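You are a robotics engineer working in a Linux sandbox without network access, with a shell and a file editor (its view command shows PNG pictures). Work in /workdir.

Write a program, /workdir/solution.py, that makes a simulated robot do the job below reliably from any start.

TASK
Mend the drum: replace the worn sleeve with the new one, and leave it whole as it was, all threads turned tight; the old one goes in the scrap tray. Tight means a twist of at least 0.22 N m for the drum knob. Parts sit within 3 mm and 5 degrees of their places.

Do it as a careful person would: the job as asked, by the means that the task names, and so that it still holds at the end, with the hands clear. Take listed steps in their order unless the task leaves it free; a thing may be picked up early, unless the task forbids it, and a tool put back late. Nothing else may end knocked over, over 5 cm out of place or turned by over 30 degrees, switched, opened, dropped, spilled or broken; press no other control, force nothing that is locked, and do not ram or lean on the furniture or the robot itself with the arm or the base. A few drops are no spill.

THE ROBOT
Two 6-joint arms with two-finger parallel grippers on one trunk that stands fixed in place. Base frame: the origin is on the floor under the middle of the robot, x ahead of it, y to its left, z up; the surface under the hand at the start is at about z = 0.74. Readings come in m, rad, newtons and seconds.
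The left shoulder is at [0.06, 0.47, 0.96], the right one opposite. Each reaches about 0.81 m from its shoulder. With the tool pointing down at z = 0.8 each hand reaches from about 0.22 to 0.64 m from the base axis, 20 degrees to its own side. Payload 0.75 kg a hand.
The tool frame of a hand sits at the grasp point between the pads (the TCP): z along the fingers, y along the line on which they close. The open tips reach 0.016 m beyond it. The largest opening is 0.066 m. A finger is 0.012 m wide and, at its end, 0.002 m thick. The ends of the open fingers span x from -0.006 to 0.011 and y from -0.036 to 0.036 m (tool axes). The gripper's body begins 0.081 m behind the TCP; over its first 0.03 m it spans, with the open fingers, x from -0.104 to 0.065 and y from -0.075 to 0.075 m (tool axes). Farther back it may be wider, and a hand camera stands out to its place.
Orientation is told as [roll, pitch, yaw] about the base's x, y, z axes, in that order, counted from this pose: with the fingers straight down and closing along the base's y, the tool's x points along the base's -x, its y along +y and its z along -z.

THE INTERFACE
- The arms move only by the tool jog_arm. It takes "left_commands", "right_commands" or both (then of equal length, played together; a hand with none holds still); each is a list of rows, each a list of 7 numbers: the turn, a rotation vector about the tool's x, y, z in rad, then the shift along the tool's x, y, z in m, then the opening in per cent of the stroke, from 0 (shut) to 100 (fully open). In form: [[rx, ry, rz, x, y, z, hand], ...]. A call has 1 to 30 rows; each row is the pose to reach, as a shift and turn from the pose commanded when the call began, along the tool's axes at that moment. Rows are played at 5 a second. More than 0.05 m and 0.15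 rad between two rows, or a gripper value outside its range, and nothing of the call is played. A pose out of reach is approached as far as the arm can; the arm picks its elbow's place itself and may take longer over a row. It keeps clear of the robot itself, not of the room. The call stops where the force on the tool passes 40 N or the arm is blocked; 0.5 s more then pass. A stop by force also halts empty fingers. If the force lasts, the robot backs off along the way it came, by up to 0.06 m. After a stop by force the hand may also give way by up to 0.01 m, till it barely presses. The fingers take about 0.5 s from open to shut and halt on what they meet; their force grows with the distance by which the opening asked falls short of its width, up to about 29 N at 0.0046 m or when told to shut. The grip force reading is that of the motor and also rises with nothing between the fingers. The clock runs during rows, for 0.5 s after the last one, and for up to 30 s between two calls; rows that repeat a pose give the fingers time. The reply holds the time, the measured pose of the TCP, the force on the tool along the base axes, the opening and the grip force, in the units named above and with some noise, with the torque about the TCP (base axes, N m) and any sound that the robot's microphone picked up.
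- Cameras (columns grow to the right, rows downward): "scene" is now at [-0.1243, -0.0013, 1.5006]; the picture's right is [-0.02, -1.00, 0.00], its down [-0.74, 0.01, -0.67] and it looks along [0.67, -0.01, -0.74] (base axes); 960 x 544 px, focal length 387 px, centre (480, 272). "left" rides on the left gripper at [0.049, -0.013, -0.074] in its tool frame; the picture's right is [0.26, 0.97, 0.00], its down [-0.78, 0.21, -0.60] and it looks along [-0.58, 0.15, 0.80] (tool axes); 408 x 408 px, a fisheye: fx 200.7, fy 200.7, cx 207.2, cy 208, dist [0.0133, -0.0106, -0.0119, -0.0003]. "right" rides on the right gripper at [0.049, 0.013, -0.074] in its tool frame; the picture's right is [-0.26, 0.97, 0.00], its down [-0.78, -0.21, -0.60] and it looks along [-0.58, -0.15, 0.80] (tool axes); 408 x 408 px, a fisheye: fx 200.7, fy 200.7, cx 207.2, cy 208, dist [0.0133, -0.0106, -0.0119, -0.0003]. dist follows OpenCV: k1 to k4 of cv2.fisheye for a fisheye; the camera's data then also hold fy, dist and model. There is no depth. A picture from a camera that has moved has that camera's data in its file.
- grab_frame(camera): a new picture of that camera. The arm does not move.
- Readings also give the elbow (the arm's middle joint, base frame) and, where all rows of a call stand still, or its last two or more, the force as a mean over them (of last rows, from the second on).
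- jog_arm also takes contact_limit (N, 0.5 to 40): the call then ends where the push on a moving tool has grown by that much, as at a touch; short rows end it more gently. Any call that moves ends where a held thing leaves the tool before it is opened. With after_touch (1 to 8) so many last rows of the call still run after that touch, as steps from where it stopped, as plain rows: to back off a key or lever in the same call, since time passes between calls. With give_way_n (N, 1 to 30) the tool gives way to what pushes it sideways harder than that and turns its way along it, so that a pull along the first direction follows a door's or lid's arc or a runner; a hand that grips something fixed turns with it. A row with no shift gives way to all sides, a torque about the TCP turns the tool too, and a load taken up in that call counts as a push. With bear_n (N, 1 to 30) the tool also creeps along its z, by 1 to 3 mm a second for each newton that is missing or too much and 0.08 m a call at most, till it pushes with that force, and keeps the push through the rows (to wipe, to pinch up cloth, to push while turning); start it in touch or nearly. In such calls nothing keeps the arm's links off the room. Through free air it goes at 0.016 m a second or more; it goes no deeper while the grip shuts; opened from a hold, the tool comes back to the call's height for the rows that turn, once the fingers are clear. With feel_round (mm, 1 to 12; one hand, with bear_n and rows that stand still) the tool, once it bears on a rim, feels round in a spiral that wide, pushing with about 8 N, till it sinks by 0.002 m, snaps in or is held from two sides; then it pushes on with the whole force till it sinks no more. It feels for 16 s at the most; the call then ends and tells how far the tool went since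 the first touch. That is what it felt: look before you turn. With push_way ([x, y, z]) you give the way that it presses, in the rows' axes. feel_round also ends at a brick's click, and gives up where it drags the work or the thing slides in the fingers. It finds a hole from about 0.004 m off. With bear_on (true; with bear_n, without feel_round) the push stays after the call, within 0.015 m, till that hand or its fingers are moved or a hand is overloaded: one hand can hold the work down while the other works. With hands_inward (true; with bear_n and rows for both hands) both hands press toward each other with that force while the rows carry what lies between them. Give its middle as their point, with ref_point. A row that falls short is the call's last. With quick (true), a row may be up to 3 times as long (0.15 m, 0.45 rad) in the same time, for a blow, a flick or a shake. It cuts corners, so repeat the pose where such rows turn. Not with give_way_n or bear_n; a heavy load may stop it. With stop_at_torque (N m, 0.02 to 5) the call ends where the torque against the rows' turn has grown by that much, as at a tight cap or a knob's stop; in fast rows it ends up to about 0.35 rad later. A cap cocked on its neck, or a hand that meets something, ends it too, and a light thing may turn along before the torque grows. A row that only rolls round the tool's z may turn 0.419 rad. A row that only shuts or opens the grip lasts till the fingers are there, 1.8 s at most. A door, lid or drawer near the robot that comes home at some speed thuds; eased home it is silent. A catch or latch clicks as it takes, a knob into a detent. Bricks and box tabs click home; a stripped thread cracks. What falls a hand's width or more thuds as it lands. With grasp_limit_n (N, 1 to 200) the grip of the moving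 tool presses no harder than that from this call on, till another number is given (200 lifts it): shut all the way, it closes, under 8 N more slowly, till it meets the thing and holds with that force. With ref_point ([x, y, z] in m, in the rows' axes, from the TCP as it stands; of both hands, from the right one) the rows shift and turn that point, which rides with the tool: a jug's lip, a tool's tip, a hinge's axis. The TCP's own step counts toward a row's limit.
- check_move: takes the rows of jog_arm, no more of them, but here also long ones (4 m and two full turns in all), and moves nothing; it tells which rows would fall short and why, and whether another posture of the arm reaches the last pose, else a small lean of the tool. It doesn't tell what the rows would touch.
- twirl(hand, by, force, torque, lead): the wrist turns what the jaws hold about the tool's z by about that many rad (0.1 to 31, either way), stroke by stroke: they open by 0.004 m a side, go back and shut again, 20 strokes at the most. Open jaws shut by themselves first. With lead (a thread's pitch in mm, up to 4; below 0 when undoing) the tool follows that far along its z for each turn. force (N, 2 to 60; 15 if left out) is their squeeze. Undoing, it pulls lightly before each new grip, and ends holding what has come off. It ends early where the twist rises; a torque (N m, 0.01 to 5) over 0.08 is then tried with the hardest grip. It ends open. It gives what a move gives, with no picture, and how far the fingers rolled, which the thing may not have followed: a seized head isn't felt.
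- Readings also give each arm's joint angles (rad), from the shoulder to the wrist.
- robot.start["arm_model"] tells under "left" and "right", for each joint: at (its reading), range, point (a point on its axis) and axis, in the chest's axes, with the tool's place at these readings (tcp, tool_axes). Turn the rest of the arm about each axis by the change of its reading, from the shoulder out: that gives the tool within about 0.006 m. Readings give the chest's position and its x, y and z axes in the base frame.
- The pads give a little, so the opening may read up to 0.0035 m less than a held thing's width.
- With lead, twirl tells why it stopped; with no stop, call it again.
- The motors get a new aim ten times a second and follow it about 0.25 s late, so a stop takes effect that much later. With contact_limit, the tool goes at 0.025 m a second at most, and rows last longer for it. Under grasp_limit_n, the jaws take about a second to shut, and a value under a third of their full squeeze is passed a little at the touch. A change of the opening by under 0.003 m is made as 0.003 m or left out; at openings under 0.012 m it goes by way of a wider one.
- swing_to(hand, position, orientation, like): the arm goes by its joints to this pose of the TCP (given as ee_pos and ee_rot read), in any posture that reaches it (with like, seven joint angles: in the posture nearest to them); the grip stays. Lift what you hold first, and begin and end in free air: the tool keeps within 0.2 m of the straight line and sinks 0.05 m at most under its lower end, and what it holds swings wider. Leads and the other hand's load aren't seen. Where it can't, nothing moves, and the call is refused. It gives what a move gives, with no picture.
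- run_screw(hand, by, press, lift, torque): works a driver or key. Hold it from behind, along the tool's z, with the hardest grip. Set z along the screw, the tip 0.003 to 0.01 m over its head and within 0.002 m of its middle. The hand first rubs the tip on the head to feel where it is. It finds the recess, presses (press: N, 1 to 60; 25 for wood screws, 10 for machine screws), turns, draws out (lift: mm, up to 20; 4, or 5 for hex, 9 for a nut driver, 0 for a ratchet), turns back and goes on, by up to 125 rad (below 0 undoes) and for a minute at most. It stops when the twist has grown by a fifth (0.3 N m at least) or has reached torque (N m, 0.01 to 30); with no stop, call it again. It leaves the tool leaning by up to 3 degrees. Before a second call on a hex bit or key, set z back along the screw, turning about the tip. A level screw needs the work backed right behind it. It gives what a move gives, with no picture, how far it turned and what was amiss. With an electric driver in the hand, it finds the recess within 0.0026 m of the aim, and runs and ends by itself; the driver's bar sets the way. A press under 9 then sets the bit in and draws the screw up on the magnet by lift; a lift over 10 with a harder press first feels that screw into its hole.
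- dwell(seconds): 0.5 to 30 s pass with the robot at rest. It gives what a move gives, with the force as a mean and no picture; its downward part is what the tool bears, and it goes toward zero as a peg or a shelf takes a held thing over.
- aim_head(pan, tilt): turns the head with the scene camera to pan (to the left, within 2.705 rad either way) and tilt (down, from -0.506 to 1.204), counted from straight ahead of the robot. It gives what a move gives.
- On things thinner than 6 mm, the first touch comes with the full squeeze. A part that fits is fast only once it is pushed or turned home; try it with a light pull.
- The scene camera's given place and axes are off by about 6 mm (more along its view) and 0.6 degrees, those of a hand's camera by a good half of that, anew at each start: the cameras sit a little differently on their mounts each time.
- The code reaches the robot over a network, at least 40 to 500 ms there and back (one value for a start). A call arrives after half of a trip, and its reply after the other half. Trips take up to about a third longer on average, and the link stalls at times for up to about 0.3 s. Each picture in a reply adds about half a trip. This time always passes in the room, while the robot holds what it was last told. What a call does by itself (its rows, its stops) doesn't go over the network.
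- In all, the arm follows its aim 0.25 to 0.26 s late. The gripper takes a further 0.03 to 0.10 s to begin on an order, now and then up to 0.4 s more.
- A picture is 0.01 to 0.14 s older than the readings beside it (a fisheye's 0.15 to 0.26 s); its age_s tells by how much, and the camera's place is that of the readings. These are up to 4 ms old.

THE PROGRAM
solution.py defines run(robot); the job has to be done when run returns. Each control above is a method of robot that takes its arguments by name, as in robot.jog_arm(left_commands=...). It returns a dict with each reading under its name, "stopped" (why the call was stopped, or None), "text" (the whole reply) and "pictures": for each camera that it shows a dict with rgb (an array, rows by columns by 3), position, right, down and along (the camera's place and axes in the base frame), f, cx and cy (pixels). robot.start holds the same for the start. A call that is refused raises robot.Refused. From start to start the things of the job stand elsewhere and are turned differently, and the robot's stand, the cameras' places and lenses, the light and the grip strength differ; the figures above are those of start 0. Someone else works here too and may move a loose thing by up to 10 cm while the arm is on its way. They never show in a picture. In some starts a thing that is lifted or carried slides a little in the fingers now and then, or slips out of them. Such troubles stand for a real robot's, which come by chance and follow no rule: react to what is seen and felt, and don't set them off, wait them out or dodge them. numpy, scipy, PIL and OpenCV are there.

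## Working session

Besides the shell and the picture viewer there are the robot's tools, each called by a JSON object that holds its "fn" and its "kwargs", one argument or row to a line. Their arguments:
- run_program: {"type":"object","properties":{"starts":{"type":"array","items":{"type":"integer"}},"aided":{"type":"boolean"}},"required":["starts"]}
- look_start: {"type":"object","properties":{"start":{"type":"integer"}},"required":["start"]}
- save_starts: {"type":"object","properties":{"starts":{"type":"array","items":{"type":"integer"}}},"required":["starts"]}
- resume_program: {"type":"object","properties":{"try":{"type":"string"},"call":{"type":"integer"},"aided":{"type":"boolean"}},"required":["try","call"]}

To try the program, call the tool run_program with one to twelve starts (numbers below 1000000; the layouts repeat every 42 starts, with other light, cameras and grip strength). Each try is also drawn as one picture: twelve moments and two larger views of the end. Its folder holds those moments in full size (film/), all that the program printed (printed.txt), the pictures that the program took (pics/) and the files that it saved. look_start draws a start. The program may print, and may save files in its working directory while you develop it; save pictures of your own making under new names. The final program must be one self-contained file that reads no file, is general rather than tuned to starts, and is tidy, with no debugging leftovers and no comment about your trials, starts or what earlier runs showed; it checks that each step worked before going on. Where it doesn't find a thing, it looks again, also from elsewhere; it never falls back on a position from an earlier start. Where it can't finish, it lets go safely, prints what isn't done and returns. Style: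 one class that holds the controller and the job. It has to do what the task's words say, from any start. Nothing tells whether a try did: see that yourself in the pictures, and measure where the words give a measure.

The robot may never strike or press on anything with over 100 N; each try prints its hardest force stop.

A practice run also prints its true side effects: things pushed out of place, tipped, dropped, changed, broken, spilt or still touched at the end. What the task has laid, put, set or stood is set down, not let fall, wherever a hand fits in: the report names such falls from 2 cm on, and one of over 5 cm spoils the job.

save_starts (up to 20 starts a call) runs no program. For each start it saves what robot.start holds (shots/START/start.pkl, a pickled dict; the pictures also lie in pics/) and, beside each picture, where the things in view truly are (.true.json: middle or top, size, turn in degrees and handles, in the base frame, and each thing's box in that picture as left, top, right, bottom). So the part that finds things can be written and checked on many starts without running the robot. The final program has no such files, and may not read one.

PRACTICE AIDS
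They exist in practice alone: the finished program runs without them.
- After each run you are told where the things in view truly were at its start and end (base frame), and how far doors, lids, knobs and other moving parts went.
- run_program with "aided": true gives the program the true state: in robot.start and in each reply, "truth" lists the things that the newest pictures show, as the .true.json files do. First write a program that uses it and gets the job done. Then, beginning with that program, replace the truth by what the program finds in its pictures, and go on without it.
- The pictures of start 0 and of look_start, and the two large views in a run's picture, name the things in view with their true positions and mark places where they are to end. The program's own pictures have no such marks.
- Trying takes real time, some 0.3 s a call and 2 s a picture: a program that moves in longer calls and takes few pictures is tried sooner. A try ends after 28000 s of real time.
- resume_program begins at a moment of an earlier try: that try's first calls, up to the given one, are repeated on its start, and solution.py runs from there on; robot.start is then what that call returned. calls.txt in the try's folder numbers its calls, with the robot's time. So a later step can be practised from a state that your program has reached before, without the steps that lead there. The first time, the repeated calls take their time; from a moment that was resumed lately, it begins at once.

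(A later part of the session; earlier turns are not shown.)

{"fn": "run_program", "kwargs": {
  "starts": [4032,4033,4034,4035,4036,4037,4038,4039,4040,4041,4042]
}}

```text
start 4032: the program ran to its end; ended at 719 s after 547 calls; force stops 0; side effects: none; picture: runs/041_start4032/film.png
truly, at the start (base frame, m): drum setting post middle [0.355, 0.092, 0.816], turned -106.0 degrees; wide steel flange middle [0.355, 0.092, 0.779], turned -106.0 degrees; new sleeve middle [0.487, 0.282, 0.769], turned -104.0 degrees; blue fine sleeve middle [0.355, 0.092, 0.839], turned -106.0 degrees; thick alloy flange middle [0.355, 0.092, 0.864], turned -106.0 degrees; drum knob middle [0.355, 0.092, 0.88], turned -106.0 degrees; worn sleeve middle [0.355, 0.092, 0.801], turned -106.0 degrees; scrap tray top [0.486, -0.165, 0.754], turned -88.0 degrees; scrap tray middle [0.486, -0.165, 0.764], turned -88.0 degrees; sanding drum parts board middle [0.416, 0.083, 0.745], turned -88.0 degrees
truly, at the end (base frame, m): drum setting post middle [0.358, 0.089, 0.816], turned -106.0 degrees; wide steel flange middle [0.358, 0.089, 0.779], turned -106.0 degrees; new sleeve middle [0.359, 0.089, 0.801], turned -132.0 degrees; blue fine sleeve middle [0.358, 0.089, 0.839], turned -107.0 degrees; thick alloy flange middle [0.358, 0.089, 0.863], turned -103.0 degrees; drum knob middle [0.358, 0.089, 0.88], turned -32.0 degrees; worn sleeve middle [0.485, -0.165, 0.773], turned -111.0 degrees; scrap tray top [0.486, -0.165, 0.754], turned -88.0 degrees
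An attempt to take the flange off failed, as the flange slipped out of the fingers.
The drum is mended, and the worn sleeve is in the scrap tray.

start 4033: the program ran to its end; ended at 739 s after 499 calls; force stops 0; side effects: none; picture: runs/041_start4033/film.png
truly, at the start (base frame, m): drum setting post middle [0.31, 0.28, 0.816], turned -149.0 degrees; wide steel flange middle [0.31, 0.28, 0.779], turned -149.0 degrees; new sleeve middle [0.332, 0.427, 0.769], turned -8.0 degrees; blue fine sleeve middle [0.31, 0.28, 0.839], turned -149.0 degrees; thick alloy flange middle [0.31, 0.28, 0.864], turned -149.0 degrees; drum knob middle [0.31, 0.28, 0.88], turned -149.0 degrees; worn sleeve middle [0.31, 0.28, 0.801], turned -149.0 degrees; scrap tray top [0.396, -0.041, 0.754], turned -94.0 degrees; scrap tray middle [0.396, -0.041, 0.764], turned -94.0 degrees; sanding drum parts board middle [0.352, 0.212, 0.745], turned -94.0 degrees; sanding drum leaflet middle [0.661, 0.032, 0.873], turned -91.0 degrees; blue work t-shirt middle [0.662, 0.529, 0.784], its own corners (two of the hem, then the upper outer ends) [[0.568, 0.521, 0.743], [0.672, 0.547, 0.742], [0.581, 0.401, 0.752], [0.593, 0.589, 0.741]], the middle of its top edge [0.772, 0.497, 0.745], 12% lying open
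truly, at the end (base frame, m): drum setting post middle [0.315, 0.276, 0.816], turned -149.0 degrees; wide steel flange middle [0.316, 0.276, 0.779], turned -150.0 degrees; new sleeve middle [0.316, 0.276, 0.801], turned -38.0 degrees; blue fine sleeve middle [0.316, 0.277, 0.839], turned -157.0 degrees; thick alloy flange middle [0.315, 0.276, 0.863], turned -145.0 degrees; drum knob middle [0.315, 0.276, 0.88], turned -81.0 degrees; worn sleeve middle [0.398, -0.043, 0.773], turned -160.0 degrees; scrap tray top [0.397, -0.042, 0.754], turned -94.0 degrees; sanding drum parts board middle [0.353, 0.211, 0.745], turned -94.0 degrees; blue work t-shirt middle [0.662, 0.529, 0.784], its own corners (two of the hem, then the upper outer ends) [[0.568, 0.521, 0.743], [0.672, 0.547, 0.742], [0.581, 0.401, 0.752], [0.593, 0.589, 0.741]], the middle of its top edge [0.772, 0.497, 0.745], 12% lying open
An attempt to put the flange back failed, as the flange slipped out of the fingers.
The drum is mended, and the worn sleeve is in the scrap tray.

start 4034: the program ran to its end; ended at 841 s after 519 calls; force stops 0; side effects: none; picture: runs/041_start4034/film.png
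truly, at the start (base frame, m): drum setting post middle [0.321, 0.175, 0.816], turned -104.0 degrees; wide steel flange middle [0.321, 0.175, 0.779], turned -104.0 degrees; new sleeve middle [0.453, 0.18, 0.769], turned 23.0 degrees; blue fine sleeve middle [0.321, 0.175, 0.839], turned -104.0 degrees; thick alloy flange middle [0.321, 0.175, 0.864], turned -104.0 degrees; drum knob middle [0.321, 0.175, 0.88], turned -104.0 degrees; worn sleeve middle [0.321, 0.175, 0.801], turned -104.0 degrees; scrap tray top [0.443, -0.163, 0.754], turned -92.0 degrees; sanding drum parts board middle [0.39, 0.088, 0.745], turned -92.0 degrees; scrap tray middle [0.443, -0.163, 0.764], turned -92.0 degrees; blue work t-shirt middle [0.712, 0.429, 0.784], its own corners (two of the hem, then the upper outer ends) [[0.618, 0.421, 0.743], [0.722, 0.447, 0.742], [0.631, 0.301, 0.752], [0.643, 0.489, 0.741]], the middle of its top edge [0.822, 0.397, 0.745], 12% lying open; sanding drum leaflet middle [0.734, -0.062, 0.873], turned -86.0 degrees
truly, at the end (base frame, m): drum setting post middle [0.324, 0.171, 0.816], turned -104.0 degrees; wide steel flange middle [0.324, 0.171, 0.779], turned -103.0 degrees; new sleeve middle [0.325, 0.171, 0.801], turned 10.0 degrees; blue fine sleeve middle [0.325, 0.171, 0.839], turned -103.0 degrees; thick alloy flange middle [0.324, 0.171, 0.863], turned -104.0 degrees; drum knob middle [0.324, 0.171, 0.88], turned -27.0 degrees; worn sleeve middle [0.44, -0.167, 0.773], turned -151.0 degrees; scrap tray top [0.443, -0.164, 0.754], turned -92.0 degrees
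The drum is mended, and the worn sleeve is in the scrap tray.

start 4035: the program ran to its end; ended at 747 s after 506 calls; force stops 0; side effects: none; picture: runs/041_start4035/film.png
truly, at the start (base frame, m): drum setting post middle [0.394, -0.072, 0.816], turned -137.0 degrees; wide steel flange middle [0.394, -0.072, 0.779], turned -137.0 degrees; new sleeve middle [0.409, 0.084, 0.769], turned 117.0 degrees; blue fine sleeve middle [0.394, -0.072, 0.839], turned -137.0 degrees; thick alloy flange middle [0.394, -0.072, 0.864], turned -137.0 degrees; drum knob middle [0.394, -0.072, 0.88], turned -137.0 degrees; worn sleeve middle [0.394, -0.072, 0.801], turned -137.0 degrees; scrap tray top [0.468, -0.267, 0.754], turned -90.0 degrees; sanding drum parts board middle [0.408, -0.017, 0.745], turned -90.0 degrees; scrap tray middle [0.468, -0.267, 0.764], turned -90.0 degrees
truly, at the end (base frame, m): drum setting post middle [0.396, -0.069, 0.816], turned -138.0 degrees; wide steel flange middle [0.396, -0.068, 0.779], turned -139.0 degrees; rubber drum core middle [0.396, -0.069, 0.82], turned -139.0 degrees; new sleeve middle [0.396, -0.068, 0.801], turned 85.0 degrees; blue fine sleeve middle [0.396, -0.068, 0.839], turned -140.0 degrees; thick alloy flange middle [0.396, -0.069, 0.863], turned -143.0 degrees; drum knob middle [0.396, -0.069, 0.88], turned -33.0 degrees; worn sleeve middle [0.469, -0.268, 0.773], turned -163.0 degrees; scrap tray top [0.468, -0.267, 0.754], turned -90.0 degrees; scrap tray middle [0.468, -0.267, 0.764], turned -90.0 degrees
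The drum is mended, and the worn sleeve is in the scrap tray.

start 4036: the program ran to its end; ended at 727 s after 546 calls; force stops 0; side effects: none; picture: runs/041_start4036/film.png
truly, at the start (base frame, m): drum setting post middle [0.428, 0.126, 0.816], turned -141.0 degrees; wide steel flange middle [0.428, 0.126, 0.779], turned -141.0 degrees; new sleeve middle [0.41, 0.282, 0.769], turned -74.0 degrees; blue fine sleeve middle [0.428, 0.126, 0.839], turned -141.0 degrees; thick alloy flange middle [0.428, 0.126, 0.864], turned -141.0 degrees; drum knob middle [0.428, 0.126, 0.88], turned -141.0 degrees; worn sleeve middle [0.428, 0.126, 0.801], turned -141.0 degrees; scrap tray top [0.42, -0.049, 0.754], turned -93.0 degrees; scrap tray middle [0.42, -0.049, 0.764], turned -93.0 degrees; sanding drum parts board middle [0.372, 0.204, 0.745], turned -93.0 degrees; sanding drum leaflet middle [0.695, 0.103, 0.873], turned -92.0 degrees
truly, at the end (base frame, m): drum setting post middle [0.432, 0.122, 0.816], turned -141.0 degrees; wide steel flange middle [0.432, 0.122, 0.779], turned -141.0 degrees; new sleeve middle [0.432, 0.123, 0.801], turned -90.0 degrees; blue fine sleeve middle [0.432, 0.122, 0.839], turned -143.0 degrees; thick alloy flange middle [0.431, 0.122, 0.863], turned -146.0 degrees; drum knob middle [0.432, 0.122, 0.88], turned 173.0 degrees; worn sleeve middle [0.418, -0.05, 0.773], turned -174.0 degrees; scrap tray top [0.42, -0.049, 0.754], turned -93.0 degrees; sanding drum parts board middle [0.373, 0.203, 0.745], turned -93.0 degrees
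The drum is mended, and the worn sleeve is in the scrap tray.

start 4037: the program ran to its end; ended at 847 s after 516 calls; force stops 0; side effects: none; picture: runs/041_start4037/film.png
truly, at the start (base frame, m): drum setting post middle [0.424, 0.152, 0.816], turned -76.0 degrees; wide steel flange middle [0.424, 0.152, 0.779], turned -76.0 degrees; new sleeve middle [0.424, 0.357, 0.769], turned -7.0 degrees; blue fine sleeve middle [0.424, 0.152, 0.839], turned -76.0 degrees; thick alloy flange middle [0.424, 0.152, 0.864], turned -76.0 degrees; drum knob middle [0.424, 0.152, 0.88], turned -76.0 degrees; worn sleeve middle [0.424, 0.152, 0.801], turned -76.0 degrees; scrap tray top [0.423, -0.026, 0.754], turned -86.0 degrees; sanding drum parts board middle [0.345, 0.219, 0.745], turned -86.0 degrees; scrap tray middle [0.423, -0.026, 0.764], turned -86.0 degrees; sanding drum leaflet middle [0.663, 0.056, 0.873], turned -87.0 degrees; blue work t-shirt middle [0.662, 0.48, 0.784], its own corners (two of the hem, then the upper outer ends) [[0.568, 0.472, 0.743], [0.672, 0.498, 0.742], [0.581, 0.351, 0.752], [0.593, 0.539, 0.741]], the middle of its top edge [0.772, 0.448, 0.745], 12% lying open
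truly, at the end (base frame, m): drum setting post middle [0.428, 0.148, 0.816], turned -76.0 degrees; wide steel flange middle [0.428, 0.148, 0.779], turned -76.0 degrees; new sleeve middle [0.429, 0.147, 0.801], turned -31.0 degrees; blue fine sleeve middle [0.429, 0.147, 0.839], turned -76.0 degrees; thick alloy flange middle [0.428, 0.148, 0.863], turned -77.0 degrees; drum knob middle [0.428, 0.148, 0.88], turned -29.0 degrees; worn sleeve middle [0.418, -0.028, 0.773], turned -37.0 degrees; scrap tray top [0.423, -0.027, 0.754], turned -86.0 degrees; sanding drum parts board middle [0.346, 0.217, 0.745], turned -86.0 degrees; blue work t-shirt middle [0.662, 0.48, 0.784], its own corners (two of the hem, then the upper outer ends) [[0.568, 0.472, 0.743], [0.672, 0.498, 0.742], [0.581, 0.351, 0.752], [0.593, 0.539, 0.741]], the middle of its top edge [0.772, 0.448, 0.745], 12% lying open
The drum is mended, and the worn sleeve is in the scrap tray.

start 4038: the program ran to its end; ended at 654 s after 536 calls; force stops 0; side effects: none; picture: runs/041_start4038/film.png
truly, at the start (base frame, m): drum setting post middle [0.361, 0.127, 0.816], turned -130.0 degrees; wide steel flange middle [0.361, 0.127, 0.779], turned -130.0 degrees; new sleeve middle [0.292, 0.348, 0.769], turned -94.0 degrees; blue fine sleeve middle [0.361, 0.127, 0.839], turned -130.0 degrees; thick alloy flange middle [0.361, 0.127, 0.864], turned -130.0 degrees; drum knob middle [0.361, 0.127, 0.88], turned -130.0 degrees; worn sleeve middle [0.361, 0.127, 0.801], turned -130.0 degrees; scrap tray top [0.436, -0.074, 0.754], turned -89.0 degrees; sanding drum parts board middle [0.371, 0.174, 0.745], turned -89.0 degrees; scrap tray middle [0.436, -0.074, 0.764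], turned -89.0 degrees
truly, at the end (base frame, m): drum setting post middle [0.364, 0.124, 0.816], turned -130.0 degrees; wide steel flange middle [0.363, 0.125, 0.779], turned -129.0 degrees; new sleeve middle [0.363, 0.125, 0.801], turned -118.0 degrees; blue fine sleeve middle [0.364, 0.125, 0.839], turned -129.0 degrees; thick alloy flange middle [0.363, 0.125, 0.863], turned -129.0 degrees; drum knob middle [0.364, 0.124, 0.88], turned -132.0 degrees; worn sleeve middle [0.437, -0.075, 0.773], turned -162.0 degrees; scrap tray top [0.437, -0.074, 0.754], turned -89.0 degrees; sanding drum parts board middle [0.372, 0.174, 0.745], turned -89.0 degrees
The drum is mended, and the worn sleeve is in the scrap tray.

start 4039: the program ran to its end; ended at 814 s after 500 calls; force stops 0; side effects: none; picture: runs/041_start4039/film.png
truly, at the start (base frame, m): drum setting post middle [0.317, 0.21, 0.816], turned -38.0 degrees; wide steel flange middle [0.317, 0.21, 0.779], turned -38.0 degrees; new sleeve middle [0.383, 0.416, 0.769], turned -94.0 degrees; blue fine sleeve middle [0.317, 0.21, 0.839], turned -38.0 degrees; thick alloy flange middle [0.317, 0.21, 0.864], turned -38.0 degrees; drum knob middle [0.317, 0.21, 0.88], turned -38.0 degrees; worn sleeve middle [0.317, 0.21, 0.801], turned -38.0 degrees; scrap tray top [0.374, -0.064, 0.754], turned -90.0 degrees; blue work t-shirt middle [0.662, 0.48, 0.784], its own corners (two of the hem, then the upper outer ends) [[0.568, 0.472, 0.743], [0.672, 0.498, 0.742], [0.581, 0.351, 0.752], [0.593, 0.539, 0.741]], the middle of its top edge [0.772, 0.448, 0.745], 12% lying open
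truly, at the end (base frame, m): drum setting post middle [0.321, 0.206, 0.816], turned -38.0 degrees; wide steel flange middle [0.321, 0.206, 0.779], turned -38.0 degrees; new sleeve middle [0.321, 0.206, 0.801], turned -128.0 degrees; blue fine sleeve middle [0.321, 0.206, 0.839], turned -68.0 degrees; thick alloy flange middle [0.321, 0.206, 0.863], turned -31.0 degrees; drum knob middle [0.321, 0.206, 0.88], turned 29.0 degrees; worn sleeve middle [0.373, -0.067, 0.773], turned -52.0 degrees; scrap tray top [0.375, -0.065, 0.754], turned -90.0 degrees; sanding drum parts board middle [0.314, 0.184, 0.745], turned -90.0 degrees; blue work t-shirt middle [0.662, 0.48, 0.784], its own corners (two of the hem, then the upper outer ends) [[0.568, 0.472, 0.743], [0.672, 0.498, 0.742], [0.581, 0.351, 0.752], [0.593, 0.539, 0.741]], the middle of its top edge [0.772, 0.448, 0.745], 12% lying open
The drum is mended, and the worn sleeve is in the scrap tray.

start 4040: the program ran to its end; ended at 599 s after 476 calls; force stops 0; side effects: none; picture: runs/041_start4040/film.png
truly, at the start (base frame, m): drum setting post middle [0.322, 0.107, 0.816], turned -79.0 degrees; wide steel flange middle [0.322, 0.107, 0.779], turned -79.0 degrees; new sleeve middle [0.444, 0.156, 0.769], turned -32.0 degrees; blue fine sleeve middle [0.322, 0.107, 0.839], turned -79.0 degrees; thick alloy flange middle [0.322, 0.107, 0.864], turned -79.0 degrees; drum knob middle [0.322, 0.107, 0.88], turned -79.0 degrees; worn sleeve middle [0.322, 0.107, 0.801], turned -79.0 degrees; scrap tray top [0.488, 0.053, 0.754], turned 0.0 degrees; sanding drum parts board middle [0.387, 0.045, 0.745], turned -88.0 degrees; scrap tray middle [0.488, 0.053, 0.764], turned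 0.0 degrees; sanding drum leaflet middle [0.726, -0.12, 0.873], turned -85.0 degrees
truly, at the end (base frame, m): drum setting post middle [0.325, 0.105, 0.816], turned -79.0 degrees; wide steel flange middle [0.325, 0.105, 0.779], turned -79.0 degrees; new sleeve middle [0.325, 0.105, 0.801], turned -46.0 degrees; blue fine sleeve middle [0.325, 0.105, 0.839], turned -80.0 degrees; thick alloy flange middle [0.325, 0.105, 0.863], turned -77.0 degrees; drum knob middle [0.325, 0.105, 0.88], turned 27.0 degrees; worn sleeve middle [0.487, 0.052, 0.773], turned -69.0 degrees; scrap tray top [0.488, 0.053, 0.754], turned 0.0 degrees
The drum is mended, and the worn sleeve is in the scrap tray.

start 4041: the program ran to its end; ended at 683 s after 518 calls; force stops 0; side effects: none; picture: runs/041_start4041/film.png
truly, at the start (base frame, m): drum setting post middle [0.336, 0.125, 0.816], turned -47.0 degrees; wide steel flange middle [0.336, 0.125, 0.779], turned -47.0 degrees; new sleeve middle [0.36, 0.293, 0.769], turned 34.0 degrees; blue fine sleeve middle [0.336, 0.125, 0.839], turned -47.0 degrees; thick alloy flange middle [0.336, 0.125, 0.864], turned -47.0 degrees; drum knob middle [0.336, 0.125, 0.88], turned -47.0 degrees; worn sleeve middle [0.336, 0.125, 0.801], turned -47.0 degrees; scrap tray top [0.432, -0.191, 0.754], turned -92.0 degrees; scrap tray middle [0.432, -0.191, 0.764], turned -92.0 degrees; sanding drum parts board middle [0.382, 0.061, 0.745], turned -92.0 degrees; blue work t-shirt middle [0.712, 0.33, 0.784], its own corners (two of the hem, then the upper outer ends) [[0.618, 0.322, 0.743], [0.722, 0.348, 0.742], [0.631, 0.201, 0.752], [0.643, 0.389, 0.741]], the middle of its top edge [0.822, 0.298, 0.745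], 12% lying open; sanding drum leaflet middle [0.741, -0.099, 0.873], turned -93.0 degrees
truly, at the end (base frame, m): drum setting post middle [0.339, 0.122, 0.816], turned -47.0 degrees; wide steel flange middle [0.34, 0.121, 0.779], turned -47.0 degrees; new sleeve middle [0.339, 0.121, 0.801], turned 11.0 degrees; blue fine sleeve middle [0.339, 0.121, 0.839], turned -46.0 degrees; thick alloy flange middle [0.339, 0.121, 0.863], turned -48.0 degrees; drum knob middle [0.339, 0.122, 0.88], turned 26.0 degrees; worn sleeve middle [0.432, -0.192, 0.773], turned -68.0 degrees; scrap tray top [0.432, -0.191, 0.754], turned -92.0 degrees; scrap tray middle [0.432, -0.191, 0.764], turned -92.0 degrees
The drum is mended, and the worn sleeve is in the scrap tray.

start 4042: the program ran to its end; ended at 1151 s after 762 calls; force stops 0; side effects: none; picture: runs/041_start4042/film.png
truly, at the start (base frame, m): drum setting post middle [0.499, 0.081, 0.816], turned -67.0 degrees; wide steel flange middle [0.499, 0.081, 0.779], turned -67.0 degrees; new sleeve middle [0.458, 0.265, 0.769], turned -44.0 degrees; blue fine sleeve middle [0.499, 0.081, 0.839], turned -67.0 degrees; thick alloy flange middle [0.499, 0.081, 0.864], turned -67.0 degrees; drum knob middle [0.499, 0.081, 0.88], turned -67.0 degrees; worn sleeve middle [0.499, 0.081, 0.801], turned -67.0 degrees; scrap tray top [0.466, -0.14, 0.754], turned -92.0 degrees; scrap tray middle [0.466, -0.14, 0.764], turned -92.0 degrees; sanding drum parts board middle [0.413, 0.111, 0.745], turned -92.0 degrees
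truly, at the end (base frame, m): drum setting post middle [0.504, 0.076, 0.816], turned -64.0 degrees; wide steel flange middle [0.504, 0.075, 0.779], turned -64.0 degrees; new sleeve middle [0.503, 0.075, 0.801], turned -59.0 degrees; blue fine sleeve middle [0.503, 0.076, 0.839], turned -61.0 degrees; thick alloy flange middle [0.504, 0.075, 0.863], turned -60.0 degrees; drum knob middle [0.504, 0.076, 0.88], turned 177.0 degrees; worn sleeve middle [0.464, -0.139, 0.773], turned -91.0 degrees; scrap tray top [0.466, -0.141, 0.754], turned -92.0 degrees
The drum is mended, and the worn sleeve is in the scrap tray.
```

View /workdir/runs/041_start4033/film.png

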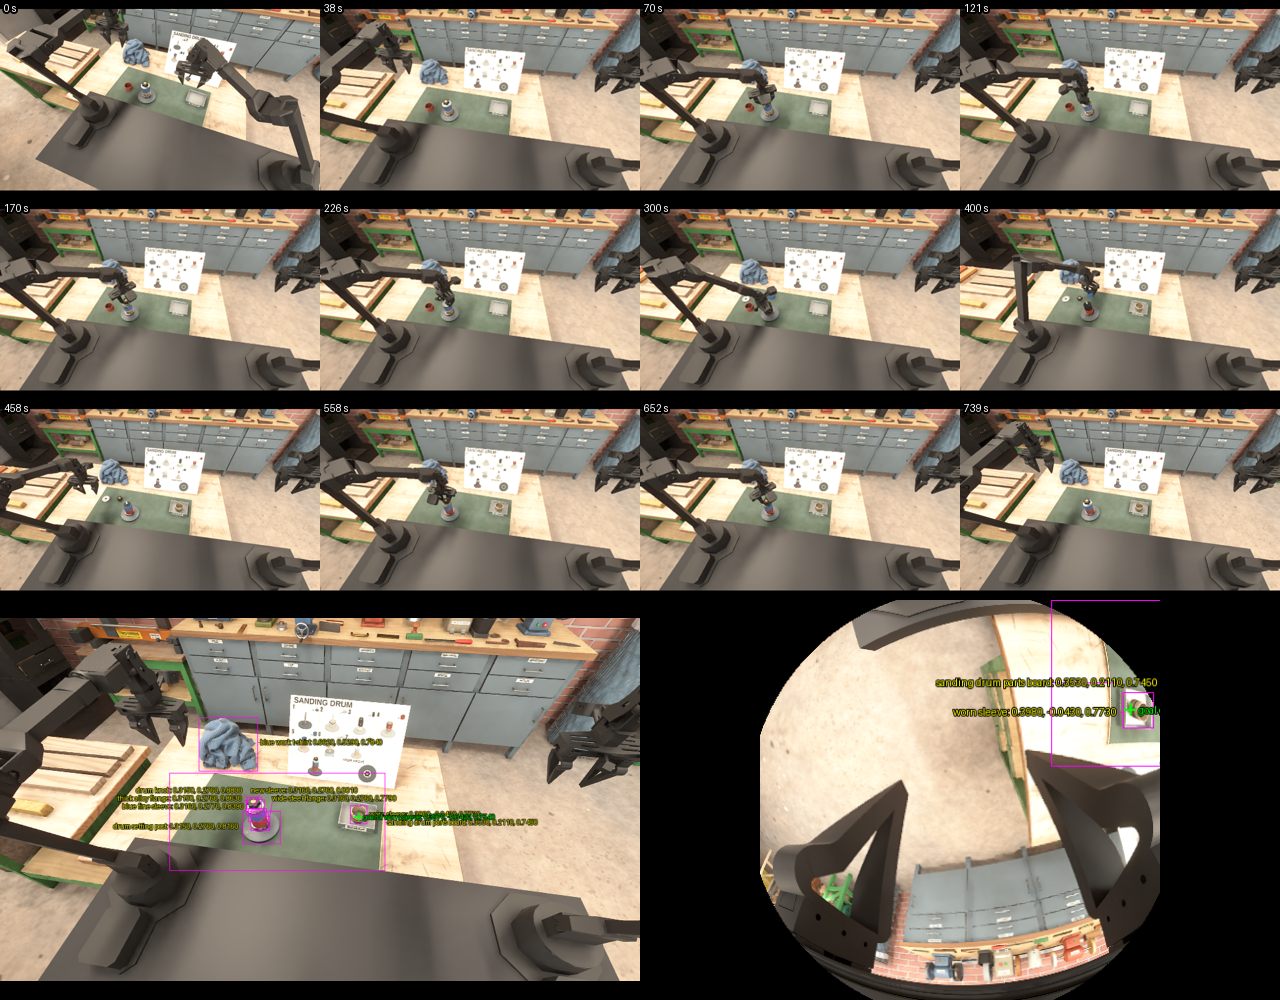

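```bash
cd /workdir && for s in 4032 4033; do grep -n -i "left the tool\|thud" runs/041_start$s/calls.txt | cut -c1-250; done; head -3 runs/041_start4032/calls.txt | cut -c1-200; ls runs/041_start4032
```

```text
1 1.1 s dwell
2 1.2 s grab_frame
3 2.4 s dwell
calls.txt
film
film.png
pics
printed.txt
solution.py
```

```bash
cd /workdir && rm -rf runs/041_*/pics && cmp solution.py dev/solution_041.py
```

```text
(no output)
```

{"fn": "run_program", "kwargs": {
  "starts": [4043,4044,4045,4046,4047,4048,4049,4050,4051,4052,4053]
}}

```text
start 4043: the program ran to its end; ended at 743 s after 529 calls; force stops 0; side effects: none; picture: runs/042_start4043/film.png
truly, at the start (base frame, m): drum setting post middle [0.343, 0.173, 0.816], turned -99.0 degrees; wide steel flange middle [0.343, 0.173, 0.779], turned -99.0 degrees; new sleeve middle [0.503, 0.31, 0.769], turned 15.0 degrees; blue fine sleeve middle [0.343, 0.173, 0.839], turned -99.0 degrees; thick alloy flange middle [0.343, 0.173, 0.864], turned -99.0 degrees; drum knob middle [0.343, 0.173, 0.88], turned -99.0 degrees; worn sleeve middle [0.343, 0.173, 0.801], turned -99.0 degrees; scrap tray top [0.459, -0.075, 0.754], turned -88.0 degrees; scrap tray middle [0.459, -0.075, 0.764], turned -88.0 degrees; sanding drum parts board middle [0.391, 0.173, 0.745], turned -88.0 degrees
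truly, at the end (base frame, m): drum setting post middle [0.347, 0.169, 0.816], turned -100.0 degrees; wide steel flange middle [0.348, 0.169, 0.779], turned -101.0 degrees; new sleeve middle [0.347, 0.169, 0.801], turned -15.0 degrees; blue fine sleeve middle [0.347, 0.169, 0.839], turned -102.0 degrees; thick alloy flange middle [0.347, 0.169, 0.863], turned -95.0 degrees; drum knob middle [0.347, 0.169, 0.88], turned -14.0 degrees; worn sleeve middle [0.46, -0.073, 0.773], turned 114.0 degrees; scrap tray top [0.459, -0.076, 0.754], turned -88.0 degrees
The drum is mended, and the worn sleeve is in the scrap tray.

start 4044: the program ran to its end; ended at 692 s after 565 calls; force stops 0; side effects: none; picture: runs/042_start4044/film.png
truly, at the start (base frame, m): drum setting post middle [0.412, 0.203, 0.816], turned -135.0 degrees; wide steel flange middle [0.412, 0.203, 0.779], turned -135.0 degrees; new sleeve middle [0.398, 0.459, 0.769], turned 7.0 degrees; blue fine sleeve middle [0.412, 0.203, 0.839], turned -135.0 degrees; thick alloy flange middle [0.412, 0.203, 0.864], turned -135.0 degrees; drum knob middle [0.412, 0.203, 0.88], turned -135.0 degrees; worn sleeve middle [0.412, 0.203, 0.801], turned -135.0 degrees; scrap tray top [0.491, -0.063, 0.754], turned -91.0 degrees; scrap tray middle [0.491, -0.063, 0.764], turned -91.0 degrees; sanding drum parts board middle [0.437, 0.189, 0.745], turned -91.0 degrees; sanding drum leaflet middle [0.741, 0.041, 0.873], turned -94.0 degrees
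truly, at the end (base frame, m): drum setting post middle [0.416, 0.2, 0.816], turned -135.0 degrees; wide steel flange middle [0.416, 0.2, 0.779], turned -136.0 degrees; new sleeve middle [0.416, 0.2, 0.801], turned -27.0 degrees; blue fine sleeve middle [0.416, 0.199, 0.839], turned -137.0 degrees; thick alloy flange middle [0.416, 0.2, 0.863], turned -140.0 degrees; drum knob middle [0.416, 0.2, 0.88], turned 163.0 degrees; worn sleeve middle [0.489, -0.061, 0.773], turned -173.0 degrees; scrap tray top [0.491, -0.063, 0.754], turned -91.0 degrees
An attempt to put the flange back failed, as the flange slipped out of the fingers.
The drum is mended, and the worn sleeve is in the scrap tray.

start 4045: the program ran to its end; ended at 686 s after 508 calls; force stops 0; side effects: none; picture: runs/042_start4045/film.png
truly, at the start (base frame, m): drum setting post middle [0.32, 0.268, 0.816], turned -147.0 degrees; wide steel flange middle [0.32, 0.268, 0.779], turned -147.0 degrees; new sleeve middle [0.381, 0.489, 0.769], turned -94.0 degrees; blue fine sleeve middle [0.32, 0.268, 0.839], turned -147.0 degrees; thick alloy flange middle [0.32, 0.268, 0.864], turned -147.0 degrees; drum knob middle [0.32, 0.268, 0.88], turned -147.0 degrees; worn sleeve middle [0.32, 0.268, 0.801], turned -147.0 degrees; scrap tray top [0.43, -0.039, 0.754], turned -88.0 degrees; scrap tray middle [0.43, -0.039, 0.764], turned -88.0 degrees; sanding drum parts board middle [0.359, 0.209, 0.745], turned -88.0 degrees; sanding drum leaflet middle [0.673, 0.067, 0.873], turned -89.0 degrees
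truly, at the end (base frame, m): drum setting post middle [0.325, 0.265, 0.816], turned -147.0 degrees; wide steel flange middle [0.325, 0.265, 0.779], turned -147.0 degrees; new sleeve middle [0.324, 0.264, 0.801], turned -137.0 degrees; blue fine sleeve middle [0.324, 0.264, 0.839], turned -146.0 degrees; thick alloy flange middle [0.324, 0.265, 0.863], turned -147.0 degrees; drum knob middle [0.325, 0.265, 0.88], turned -86.0 degrees; worn sleeve middle [0.431, -0.039, 0.773], turned 178.0 degrees; scrap tray top [0.43, -0.039, 0.754], turned -88.0 degrees; sanding drum parts board middle [0.361, 0.208, 0.745], turned -88.0 degrees; blue work t-shirt middle [0.662, 0.479, 0.784], its own corners (two of the hem, then the upper outer ends) [[0.568, 0.471, 0.743], [0.672, 0.497, 0.742], [0.581, 0.351, 0.752], [0.593, 0.539, 0.741]], the middle of its top edge [0.772, 0.447, 0.745], 12% lying open
The drum is mended, and the worn sleeve is in the scrap tray.

start 4046: the program ran to its end; ended at 645 s after 503 calls; force stops 0; side effects: none; picture: runs/042_start4046/film.png
truly, at the start (base frame, m): drum setting post middle [0.384, 0.21, 0.816], turned -112.0 degrees; wide steel flange middle [0.384, 0.21, 0.779], turned -112.0 degrees; new sleeve middle [0.347, 0.481, 0.769], turned -41.0 degrees; blue fine sleeve middle [0.384, 0.21, 0.839], turned -112.0 degrees; thick alloy flange middle [0.384, 0.21, 0.864], turned -112.0 degrees; drum knob middle [0.384, 0.21, 0.88], turned -112.0 degrees; worn sleeve middle [0.384, 0.21, 0.801], turned -112.0 degrees; scrap tray top [0.421, -0.039, 0.754], turned -94.0 degrees; scrap tray middle [0.421, -0.039, 0.764], turned -94.0 degrees; sanding drum parts board middle [0.379, 0.215, 0.745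], turned -94.0 degrees; sanding drum leaflet middle [0.746, 0.072, 0.873], turned -87.0 degrees
truly, at the end (base frame, m): drum setting post middle [0.388, 0.208, 0.816], turned -112.0 degrees; wide steel flange middle [0.388, 0.208, 0.779], turned -112.0 degrees; new sleeve middle [0.387, 0.208, 0.801], turned -77.0 degrees; blue fine sleeve middle [0.387, 0.208, 0.839], turned -87.0 degrees; thick alloy flange middle [0.387, 0.208, 0.863], turned -113.0 degrees; drum knob middle [0.388, 0.208, 0.88], turned -5.0 degrees; worn sleeve middle [0.421, -0.039, 0.773], turned -68.0 degrees; scrap tray top [0.421, -0.039, 0.754], turned -94.0 degrees; sanding drum parts board middle [0.38, 0.214, 0.745], turned -94.0 degrees
The drum is mended, and the worn sleeve is in the scrap tray.

start 4047: the program ran to its end; ended at 703 s after 572 calls; force stops 0; side effects: none; picture: runs/042_start4047/film.png
truly, at the start (base frame, m): drum setting post middle [0.413, 0.06, 0.816], turned -70.0 degrees; wide steel flange middle [0.413, 0.06, 0.779], turned -70.0 degrees; new sleeve middle [0.576, 0.078, 0.769], turned -40.0 degrees; blue fine sleeve middle [0.413, 0.06, 0.839], turned -70.0 degrees; thick alloy flange middle [0.413, 0.06, 0.864], turned -70.0 degrees; drum knob middle [0.413, 0.06, 0.88], turned -70.0 degrees; worn sleeve middle [0.413, 0.06, 0.801], turned -70.0 degrees; scrap tray top [0.532, -0.176, 0.754], turned -90.0 degrees; scrap tray middle [0.532, -0.176, 0.764], turned -90.0 degrees; sanding drum parts board middle [0.471, 0.073, 0.745], turned -90.0 degrees
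truly, at the end (base frame, m): drum setting post middle [0.415, 0.057, 0.816], turned -71.0 degrees; wide steel flange middle [0.415, 0.057, 0.779], turned -70.0 degrees; new sleeve middle [0.415, 0.057, 0.801], turned -156.0 degrees; blue fine sleeve middle [0.415, 0.057, 0.839], turned 84.0 degrees; thick alloy flange middle [0.415, 0.057, 0.863], turned -63.0 degrees; drum knob middle [0.415, 0.057, 0.88], turned 30.0 degrees; worn sleeve middle [0.531, -0.176, 0.773], turned -87.0 degrees; scrap tray top [0.532, -0.176, 0.754], turned -90.0 degrees
The drum is mended, and the worn sleeve is in the scrap tray.

start 4048: the program ran to its end; ended at 864 s after 582 calls; force stops 0; side effects: none; picture: runs/042_start4048/film.png
truly, at the start (base frame, m): drum setting post middle [0.388, 0.088, 0.816], turned -108.0 degrees; wide steel flange middle [0.388, 0.088, 0.779], turned -108.0 degrees; new sleeve middle [0.552, 0.07, 0.769], turned -57.0 degrees; blue fine sleeve middle [0.388, 0.088, 0.839], turned -108.0 degrees; thick alloy flange middle [0.388, 0.088, 0.864], turned -108.0 degrees; drum knob middle [0.388, 0.088, 0.88], turned -108.0 degrees; worn sleeve middle [0.388, 0.088, 0.801], turned -108.0 degrees; scrap tray top [0.483, -0.184, 0.754], turned -91.0 degrees; scrap tray middle [0.483, -0.184, 0.764], turned -91.0 degrees; sanding drum parts board middle [0.428, 0.067, 0.745], turned -91.0 degrees; sanding drum leaflet middle [0.749, -0.092, 0.873], turned -83.0 degrees
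truly, at the end (base frame, m): drum setting post middle [0.391, 0.085, 0.816], turned -109.0 degrees; wide steel flange middle [0.391, 0.085, 0.779], turned -108.0 degrees; new sleeve middle [0.391, 0.085, 0.801], turned -103.0 degrees; blue fine sleeve middle [0.391, 0.086, 0.839], turned -109.0 degrees; thick alloy flange middle [0.391, 0.085, 0.863], turned -108.0 degrees; drum knob middle [0.391, 0.085, 0.88], turned -24.0 degrees; worn sleeve middle [0.481, -0.185, 0.773], turned -167.0 degrees; scrap tray top [0.483, -0.185, 0.754], turned -91.0 degrees; scrap tray middle [0.483, -0.185, 0.764], turned -91.0 degrees
The drum is mended, and the worn sleeve is in the scrap tray.

start 4049: the program ran to its end; ended at 889 s after 548 calls; force stops 0; side effects: none; picture: runs/042_start4049/film.png
truly, at the start (base frame, m): drum setting post middle [0.412, 0.284, 0.816], turned -95.0 degrees; wide steel flange middle [0.412, 0.284, 0.779], turned -95.0 degrees; new sleeve middle [0.446, 0.147, 0.769], turned 108.0 degrees; blue fine sleeve middle [0.412, 0.284, 0.839], turned -95.0 degrees; thick alloy flange middle [0.412, 0.284, 0.864], turned -95.0 degrees; drum knob middle [0.412, 0.284, 0.88], turned -95.0 degrees; worn sleeve middle [0.412, 0.284, 0.801], turned -95.0 degrees; scrap tray top [0.495, -0.034, 0.754], turned -93.0 degrees; scrap tray middle [0.495, -0.034, 0.764], turned -93.0 degrees; sanding drum parts board middle [0.449, 0.219, 0.745], turned -93.0 degrees
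truly, at the end (base frame, m): drum setting post middle [0.416, 0.282, 0.816], turned -97.0 degrees; wide steel flange middle [0.416, 0.282, 0.779], turned -98.0 degrees; new sleeve middle [0.416, 0.282, 0.801], turned 118.0 degrees; blue fine sleeve middle [0.416, 0.282, 0.839], turned -96.0 degrees; thick alloy flange middle [0.417, 0.282, 0.863], turned -101.0 degrees; drum knob middle [0.416, 0.282, 0.88], turned -16.0 degrees; worn sleeve middle [0.497, -0.033, 0.773], turned -155.0 degrees; scrap tray top [0.495, -0.034, 0.754], turned -93.0 degrees; sanding drum parts board middle [0.45, 0.218, 0.745], turned -93.0 degrees
An attempt to put the worn sleeve in the tray failed, as the worn sleeve has to be taken another way.
The drum is mended, and the worn sleeve is in the scrap tray.

start 4050: the program ran to its end; ended at 707 s after 565 calls; force stops 0; side effects: none; picture: runs/042_start4050/film.png
truly, at the start (base frame, m): drum setting post middle [0.399, 0.05, 0.816], turned -137.0 degrees; wide steel flange middle [0.399, 0.05, 0.779], turned -137.0 degrees; new sleeve middle [0.327, 0.238, 0.769], turned -34.0 degrees; blue fine sleeve middle [0.399, 0.05, 0.839], turned -137.0 degrees; thick alloy flange middle [0.399, 0.05, 0.864], turned -137.0 degrees; drum knob middle [0.399, 0.05, 0.88], turned -137.0 degrees; worn sleeve middle [0.399, 0.05, 0.801], turned -137.0 degrees; scrap tray top [0.45, -0.141, 0.754], turned -90.0 degrees; scrap tray middle [0.45, -0.141, 0.764], turned -90.0 degrees; sanding drum parts board middle [0.391, 0.109, 0.745], turned -90.0 degrees
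truly, at the end (base frame, m): drum setting post middle [0.402, 0.047, 0.816], turned -138.0 degrees; wide steel flange middle [0.401, 0.047, 0.779], turned -136.0 degrees; new sleeve middle [0.401, 0.047, 0.801], turned -44.0 degrees; blue fine sleeve middle [0.402, 0.047, 0.839], turned -157.0 degrees; thick alloy flange middle [0.402, 0.047, 0.863], turned -132.0 degrees; drum knob middle [0.402, 0.047, 0.88], turned -16.0 degrees; worn sleeve middle [0.452, -0.141, 0.773], turned -133.0 degrees; scrap tray top [0.45, -0.141, 0.754], turned -90.0 degrees
The drum is mended, and the worn sleeve is in the scrap tray.

start 4051: the program ran to its end; ended at 735 s after 536 calls; force stops 0; side effects: none; picture: runs/042_start4051/film.png
truly, at the start (base frame, m): drum setting post middle [0.321, 0.095, 0.816], turned -108.0 degrees; wide steel flange middle [0.321, 0.095, 0.779], turned -108.0 degrees; new sleeve middle [0.425, 0.316, 0.769], turned -44.0 degrees; blue fine sleeve middle [0.321, 0.095, 0.839], turned -108.0 degrees; thick alloy flange middle [0.321, 0.095, 0.864], turned -108.0 degrees; drum knob middle [0.321, 0.095, 0.88], turned -108.0 degrees; worn sleeve middle [0.321, 0.095, 0.801], turned -108.0 degrees; scrap tray top [0.394, -0.065, 0.754], turned -88.0 degrees; scrap tray middle [0.394, -0.065, 0.764], turned -88.0 degrees; sanding drum parts board middle [0.326, 0.183, 0.745], turned -88.0 degrees; sanding drum leaflet middle [0.639, 0.004, 0.873], turned -93.0 degrees
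truly, at the end (base frame, m): drum setting post middle [0.324, 0.091, 0.816], turned -109.0 degrees; wide steel flange middle [0.324, 0.091, 0.779], turned -109.0 degrees; new sleeve middle [0.324, 0.091, 0.801], turned -78.0 degrees; blue fine sleeve middle [0.324, 0.091, 0.839], turned -112.0 degrees; thick alloy flange middle [0.324, 0.091, 0.863], turned -104.0 degrees; drum knob middle [0.324, 0.091, 0.88], turned -46.0 degrees; worn sleeve middle [0.392, -0.064, 0.773], turned -118.0 degrees; scrap tray top [0.394, -0.065, 0.754], turned -88.0 degrees; sanding drum parts board middle [0.327, 0.182, 0.745], turned -88.0 degrees
The drum is mended, and the worn sleeve is in the scrap tray.

start 4052: the program ran to its end; ended at 1297 s after 737 calls; force stops 0; side effects: none; picture: runs/042_start4052/film.png
truly, at the start (base frame, m): drum setting post middle [0.438, 0.013, 0.816], turned -58.0 degrees; wide steel flange middle [0.438, 0.013, 0.779], turned -58.0 degrees; new sleeve middle [0.489, 0.385, 0.769], turned 28.0 degrees; blue fine sleeve middle [0.438, 0.013, 0.839], turned -58.0 degrees; thick alloy flange middle [0.438, 0.013, 0.864], turned -58.0 degrees; drum knob middle [0.438, 0.013, 0.88], turned -58.0 degrees; worn sleeve middle [0.438, 0.013, 0.801], turned -58.0 degrees; scrap tray top [0.488, -0.147, 0.754], turned -90.0 degrees; sanding drum parts board middle [0.426, 0.103, 0.745], turned -90.0 degrees; scrap tray middle [0.488, -0.147, 0.764], turned -90.0 degrees
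truly, at the end (base frame, m): drum setting post middle [0.444, 0.007, 0.816], turned -57.0 degrees; wide steel flange middle [0.444, 0.007, 0.779], turned -58.0 degrees; new sleeve middle [0.444, 0.006, 0.801], turned -13.0 degrees; blue fine sleeve middle [0.444, 0.006, 0.839], turned -59.0 degrees; thick alloy flange middle [0.444, 0.006, 0.863], turned -59.0 degrees; drum knob middle [0.444, 0.007, 0.88], turned 99.0 degrees; worn sleeve middle [0.486, -0.147, 0.773], turned -94.0 degrees; scrap tray top [0.488, -0.147, 0.754], turned -90.0 degrees
The drum is mended, and the worn sleeve is in the scrap tray.

start 4053: the program ran to its end; ended at 694 s after 553 calls; force stops 0; side effects: none; picture: runs/042_start4053/film.png
truly, at the start (base frame, m): drum setting post middle [0.397, 0.144, 0.816], turned -44.0 degrees; wide steel flange middle [0.397, 0.144, 0.779], turned -44.0 degrees; new sleeve middle [0.541, 0.208, 0.769], turned 0.0 degrees; blue fine sleeve middle [0.397, 0.144, 0.839], turned -44.0 degrees; thick alloy flange middle [0.397, 0.144, 0.864], turned -44.0 degrees; drum knob middle [0.397, 0.144, 0.88], turned -44.0 degrees; worn sleeve middle [0.397, 0.144, 0.801], turned -44.0 degrees; scrap tray top [0.53, -0.129, 0.754], turned -89.0 degrees; sanding drum parts board middle [0.466, 0.12, 0.745], turned -89.0 degrees; scrap tray middle [0.53, -0.129, 0.764], turned -89.0 degrees
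truly, at the end (base frame, m): drum setting post middle [0.4, 0.142, 0.816], turned -45.0 degrees; wide steel flange middle [0.4, 0.141, 0.779], turned -41.0 degrees; new sleeve middle [0.4, 0.142, 0.801], turned -12.0 degrees; blue fine sleeve middle [0.401, 0.141, 0.839], turned -45.0 degrees; thick alloy flange middle [0.4, 0.141, 0.863], turned -45.0 degrees; drum knob middle [0.4, 0.142, 0.88], turned 42.0 degrees; worn sleeve middle [0.528, -0.127, 0.773], turned -79.0 degrees; scrap tray top [0.533, -0.154, 0.754], turned -90.0 degrees
The drum is mended, and the worn sleeve is in the scrap tray.
```

```bash
cd /workdir && cmp solution.py dev/solution_041.py && echo same && ls runs/042_start4053/pics | grep png | tr '\n' ' ' | cut -c1-2500; ls runs/042_start4053/film
```

```text
same
000_left.png 000_right.png 000_scene.png 002_left.png 004_right.png 011_scene.png 013_scene.png 017_right.png 021_right.png 024_right.png 029_left.png 033_left.png 036_left.png 040_left.png 043_left.png 049_left.png 062_left.png 073_left.png 084_left.png 095_left.png 108_left.png 121_left.png 131_left.png 142_left.png 151_left.png 154_left.png 159_left.png 165_left.png 169_scene.png 172_left.png 175_left.png 179_left.png 185_left.png 188_left.png 195_left.png 198_scene.png 201_left.png 204_left.png 208_left.png 214_left.png 217_left.png 224_left.png 227_scene.png 230_left.png 233_left.png 237_left.png 243_left.png 246_left.png 253_left.png 255_scene.png 261_right.png 265_right.png 269_right.png 274_right.png 277_right.png 285_right.png 289_scene.png 293_left.png 296_left.png 301_left.png 306_left.png 309_left.png 312_left.png 329_left.png 331_scene.png 334_left.png 337_left.png 341_left.png 346_left.png 349_left.png 353_left.png 365_left.png 367_scene.png 370_left.png 373_left.png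 377_left.png 384_left.png 387_left.png 391_left.png 403_left.png 405_scene.png 408_left.png 411_left.png 415_left.png 420_left.png 423_left.png 426_left.png 434_left.png 445_left.png 454_left.png 462_left.png 472_left.png 482_left.png 490_left.png 517_left.png 543_left.png 569_left.png 593_left.png 598_right.png 
00_0s.png
01_26s.png
02_69s.png
03_104s.png
04_149s.png
05_202s.png
06_263s.png
07_338s.png
08_453s.png
09_524s.png
10_612s.png
11_694s.png
```

View /workdir/runs/042_start4053/film.png

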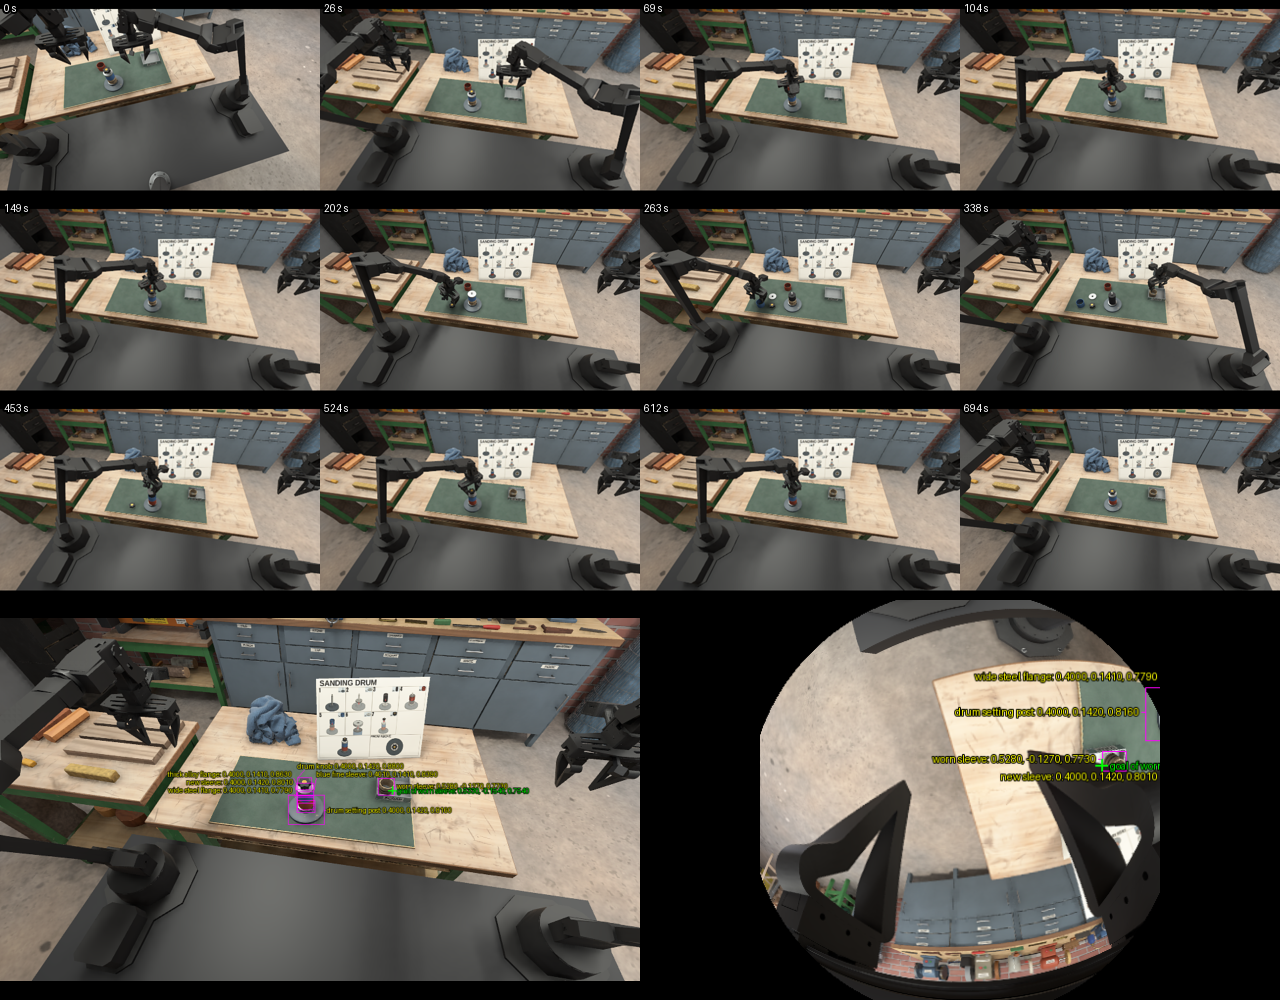

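```bash
cd /workdir && python - <<'EOF'
import cv2,numpy as np
d='runs/042_start4053/pics/'
ims=[]
for n in ('255_scene','289_scene','331_scene'):
    im=cv2.imread(d+n+'.png')[200:336,510:646]; ims.append(cv2.resize(im,(408,408),interpolation=cv2.INTER_CUBIC))
for n in ('277_right','285_right','598_right'): ims.append(cv2.imread(d+n+'.png'))
cv2.imwrite('v/z.png',np.vstack([np.hstack(ims[:3]),np.hstack(ims[3:])]))
EOF
awk '$2>325 && $2<360' runs/042_start4053/calls.txt | tr '\n' ';'
```

```text
242 325.6 s dwell;243 325.6 s grab_frame;244 327.9 s jog_arm;245 330.1 s jog_arm;246 330.9 s jog_arm;247 332.1 s jog_arm;248 333.7 s jog_arm;249 334.8 s dwell;250 334.8 s grab_frame;251 335.9 s jog_arm;252 336.9 s jog_arm;253 338.0 s dwell;254 338.1 s grab_frame;255 344.4 s jog_arm;256 349.0 s jog_arm;257 350.1 s dwell;258 350.2 s grab_frame;259 351.4 s jog_arm;260 352.4 s dwell;261 352.5 s grab_frame;262 353.7 s jog_arm;263 355.3 s jog_arm;264 356.4 s dwell;265 356.4 s grab_frame;266 357.4 s jog_arm;267 358.8 s jog_arm;
```

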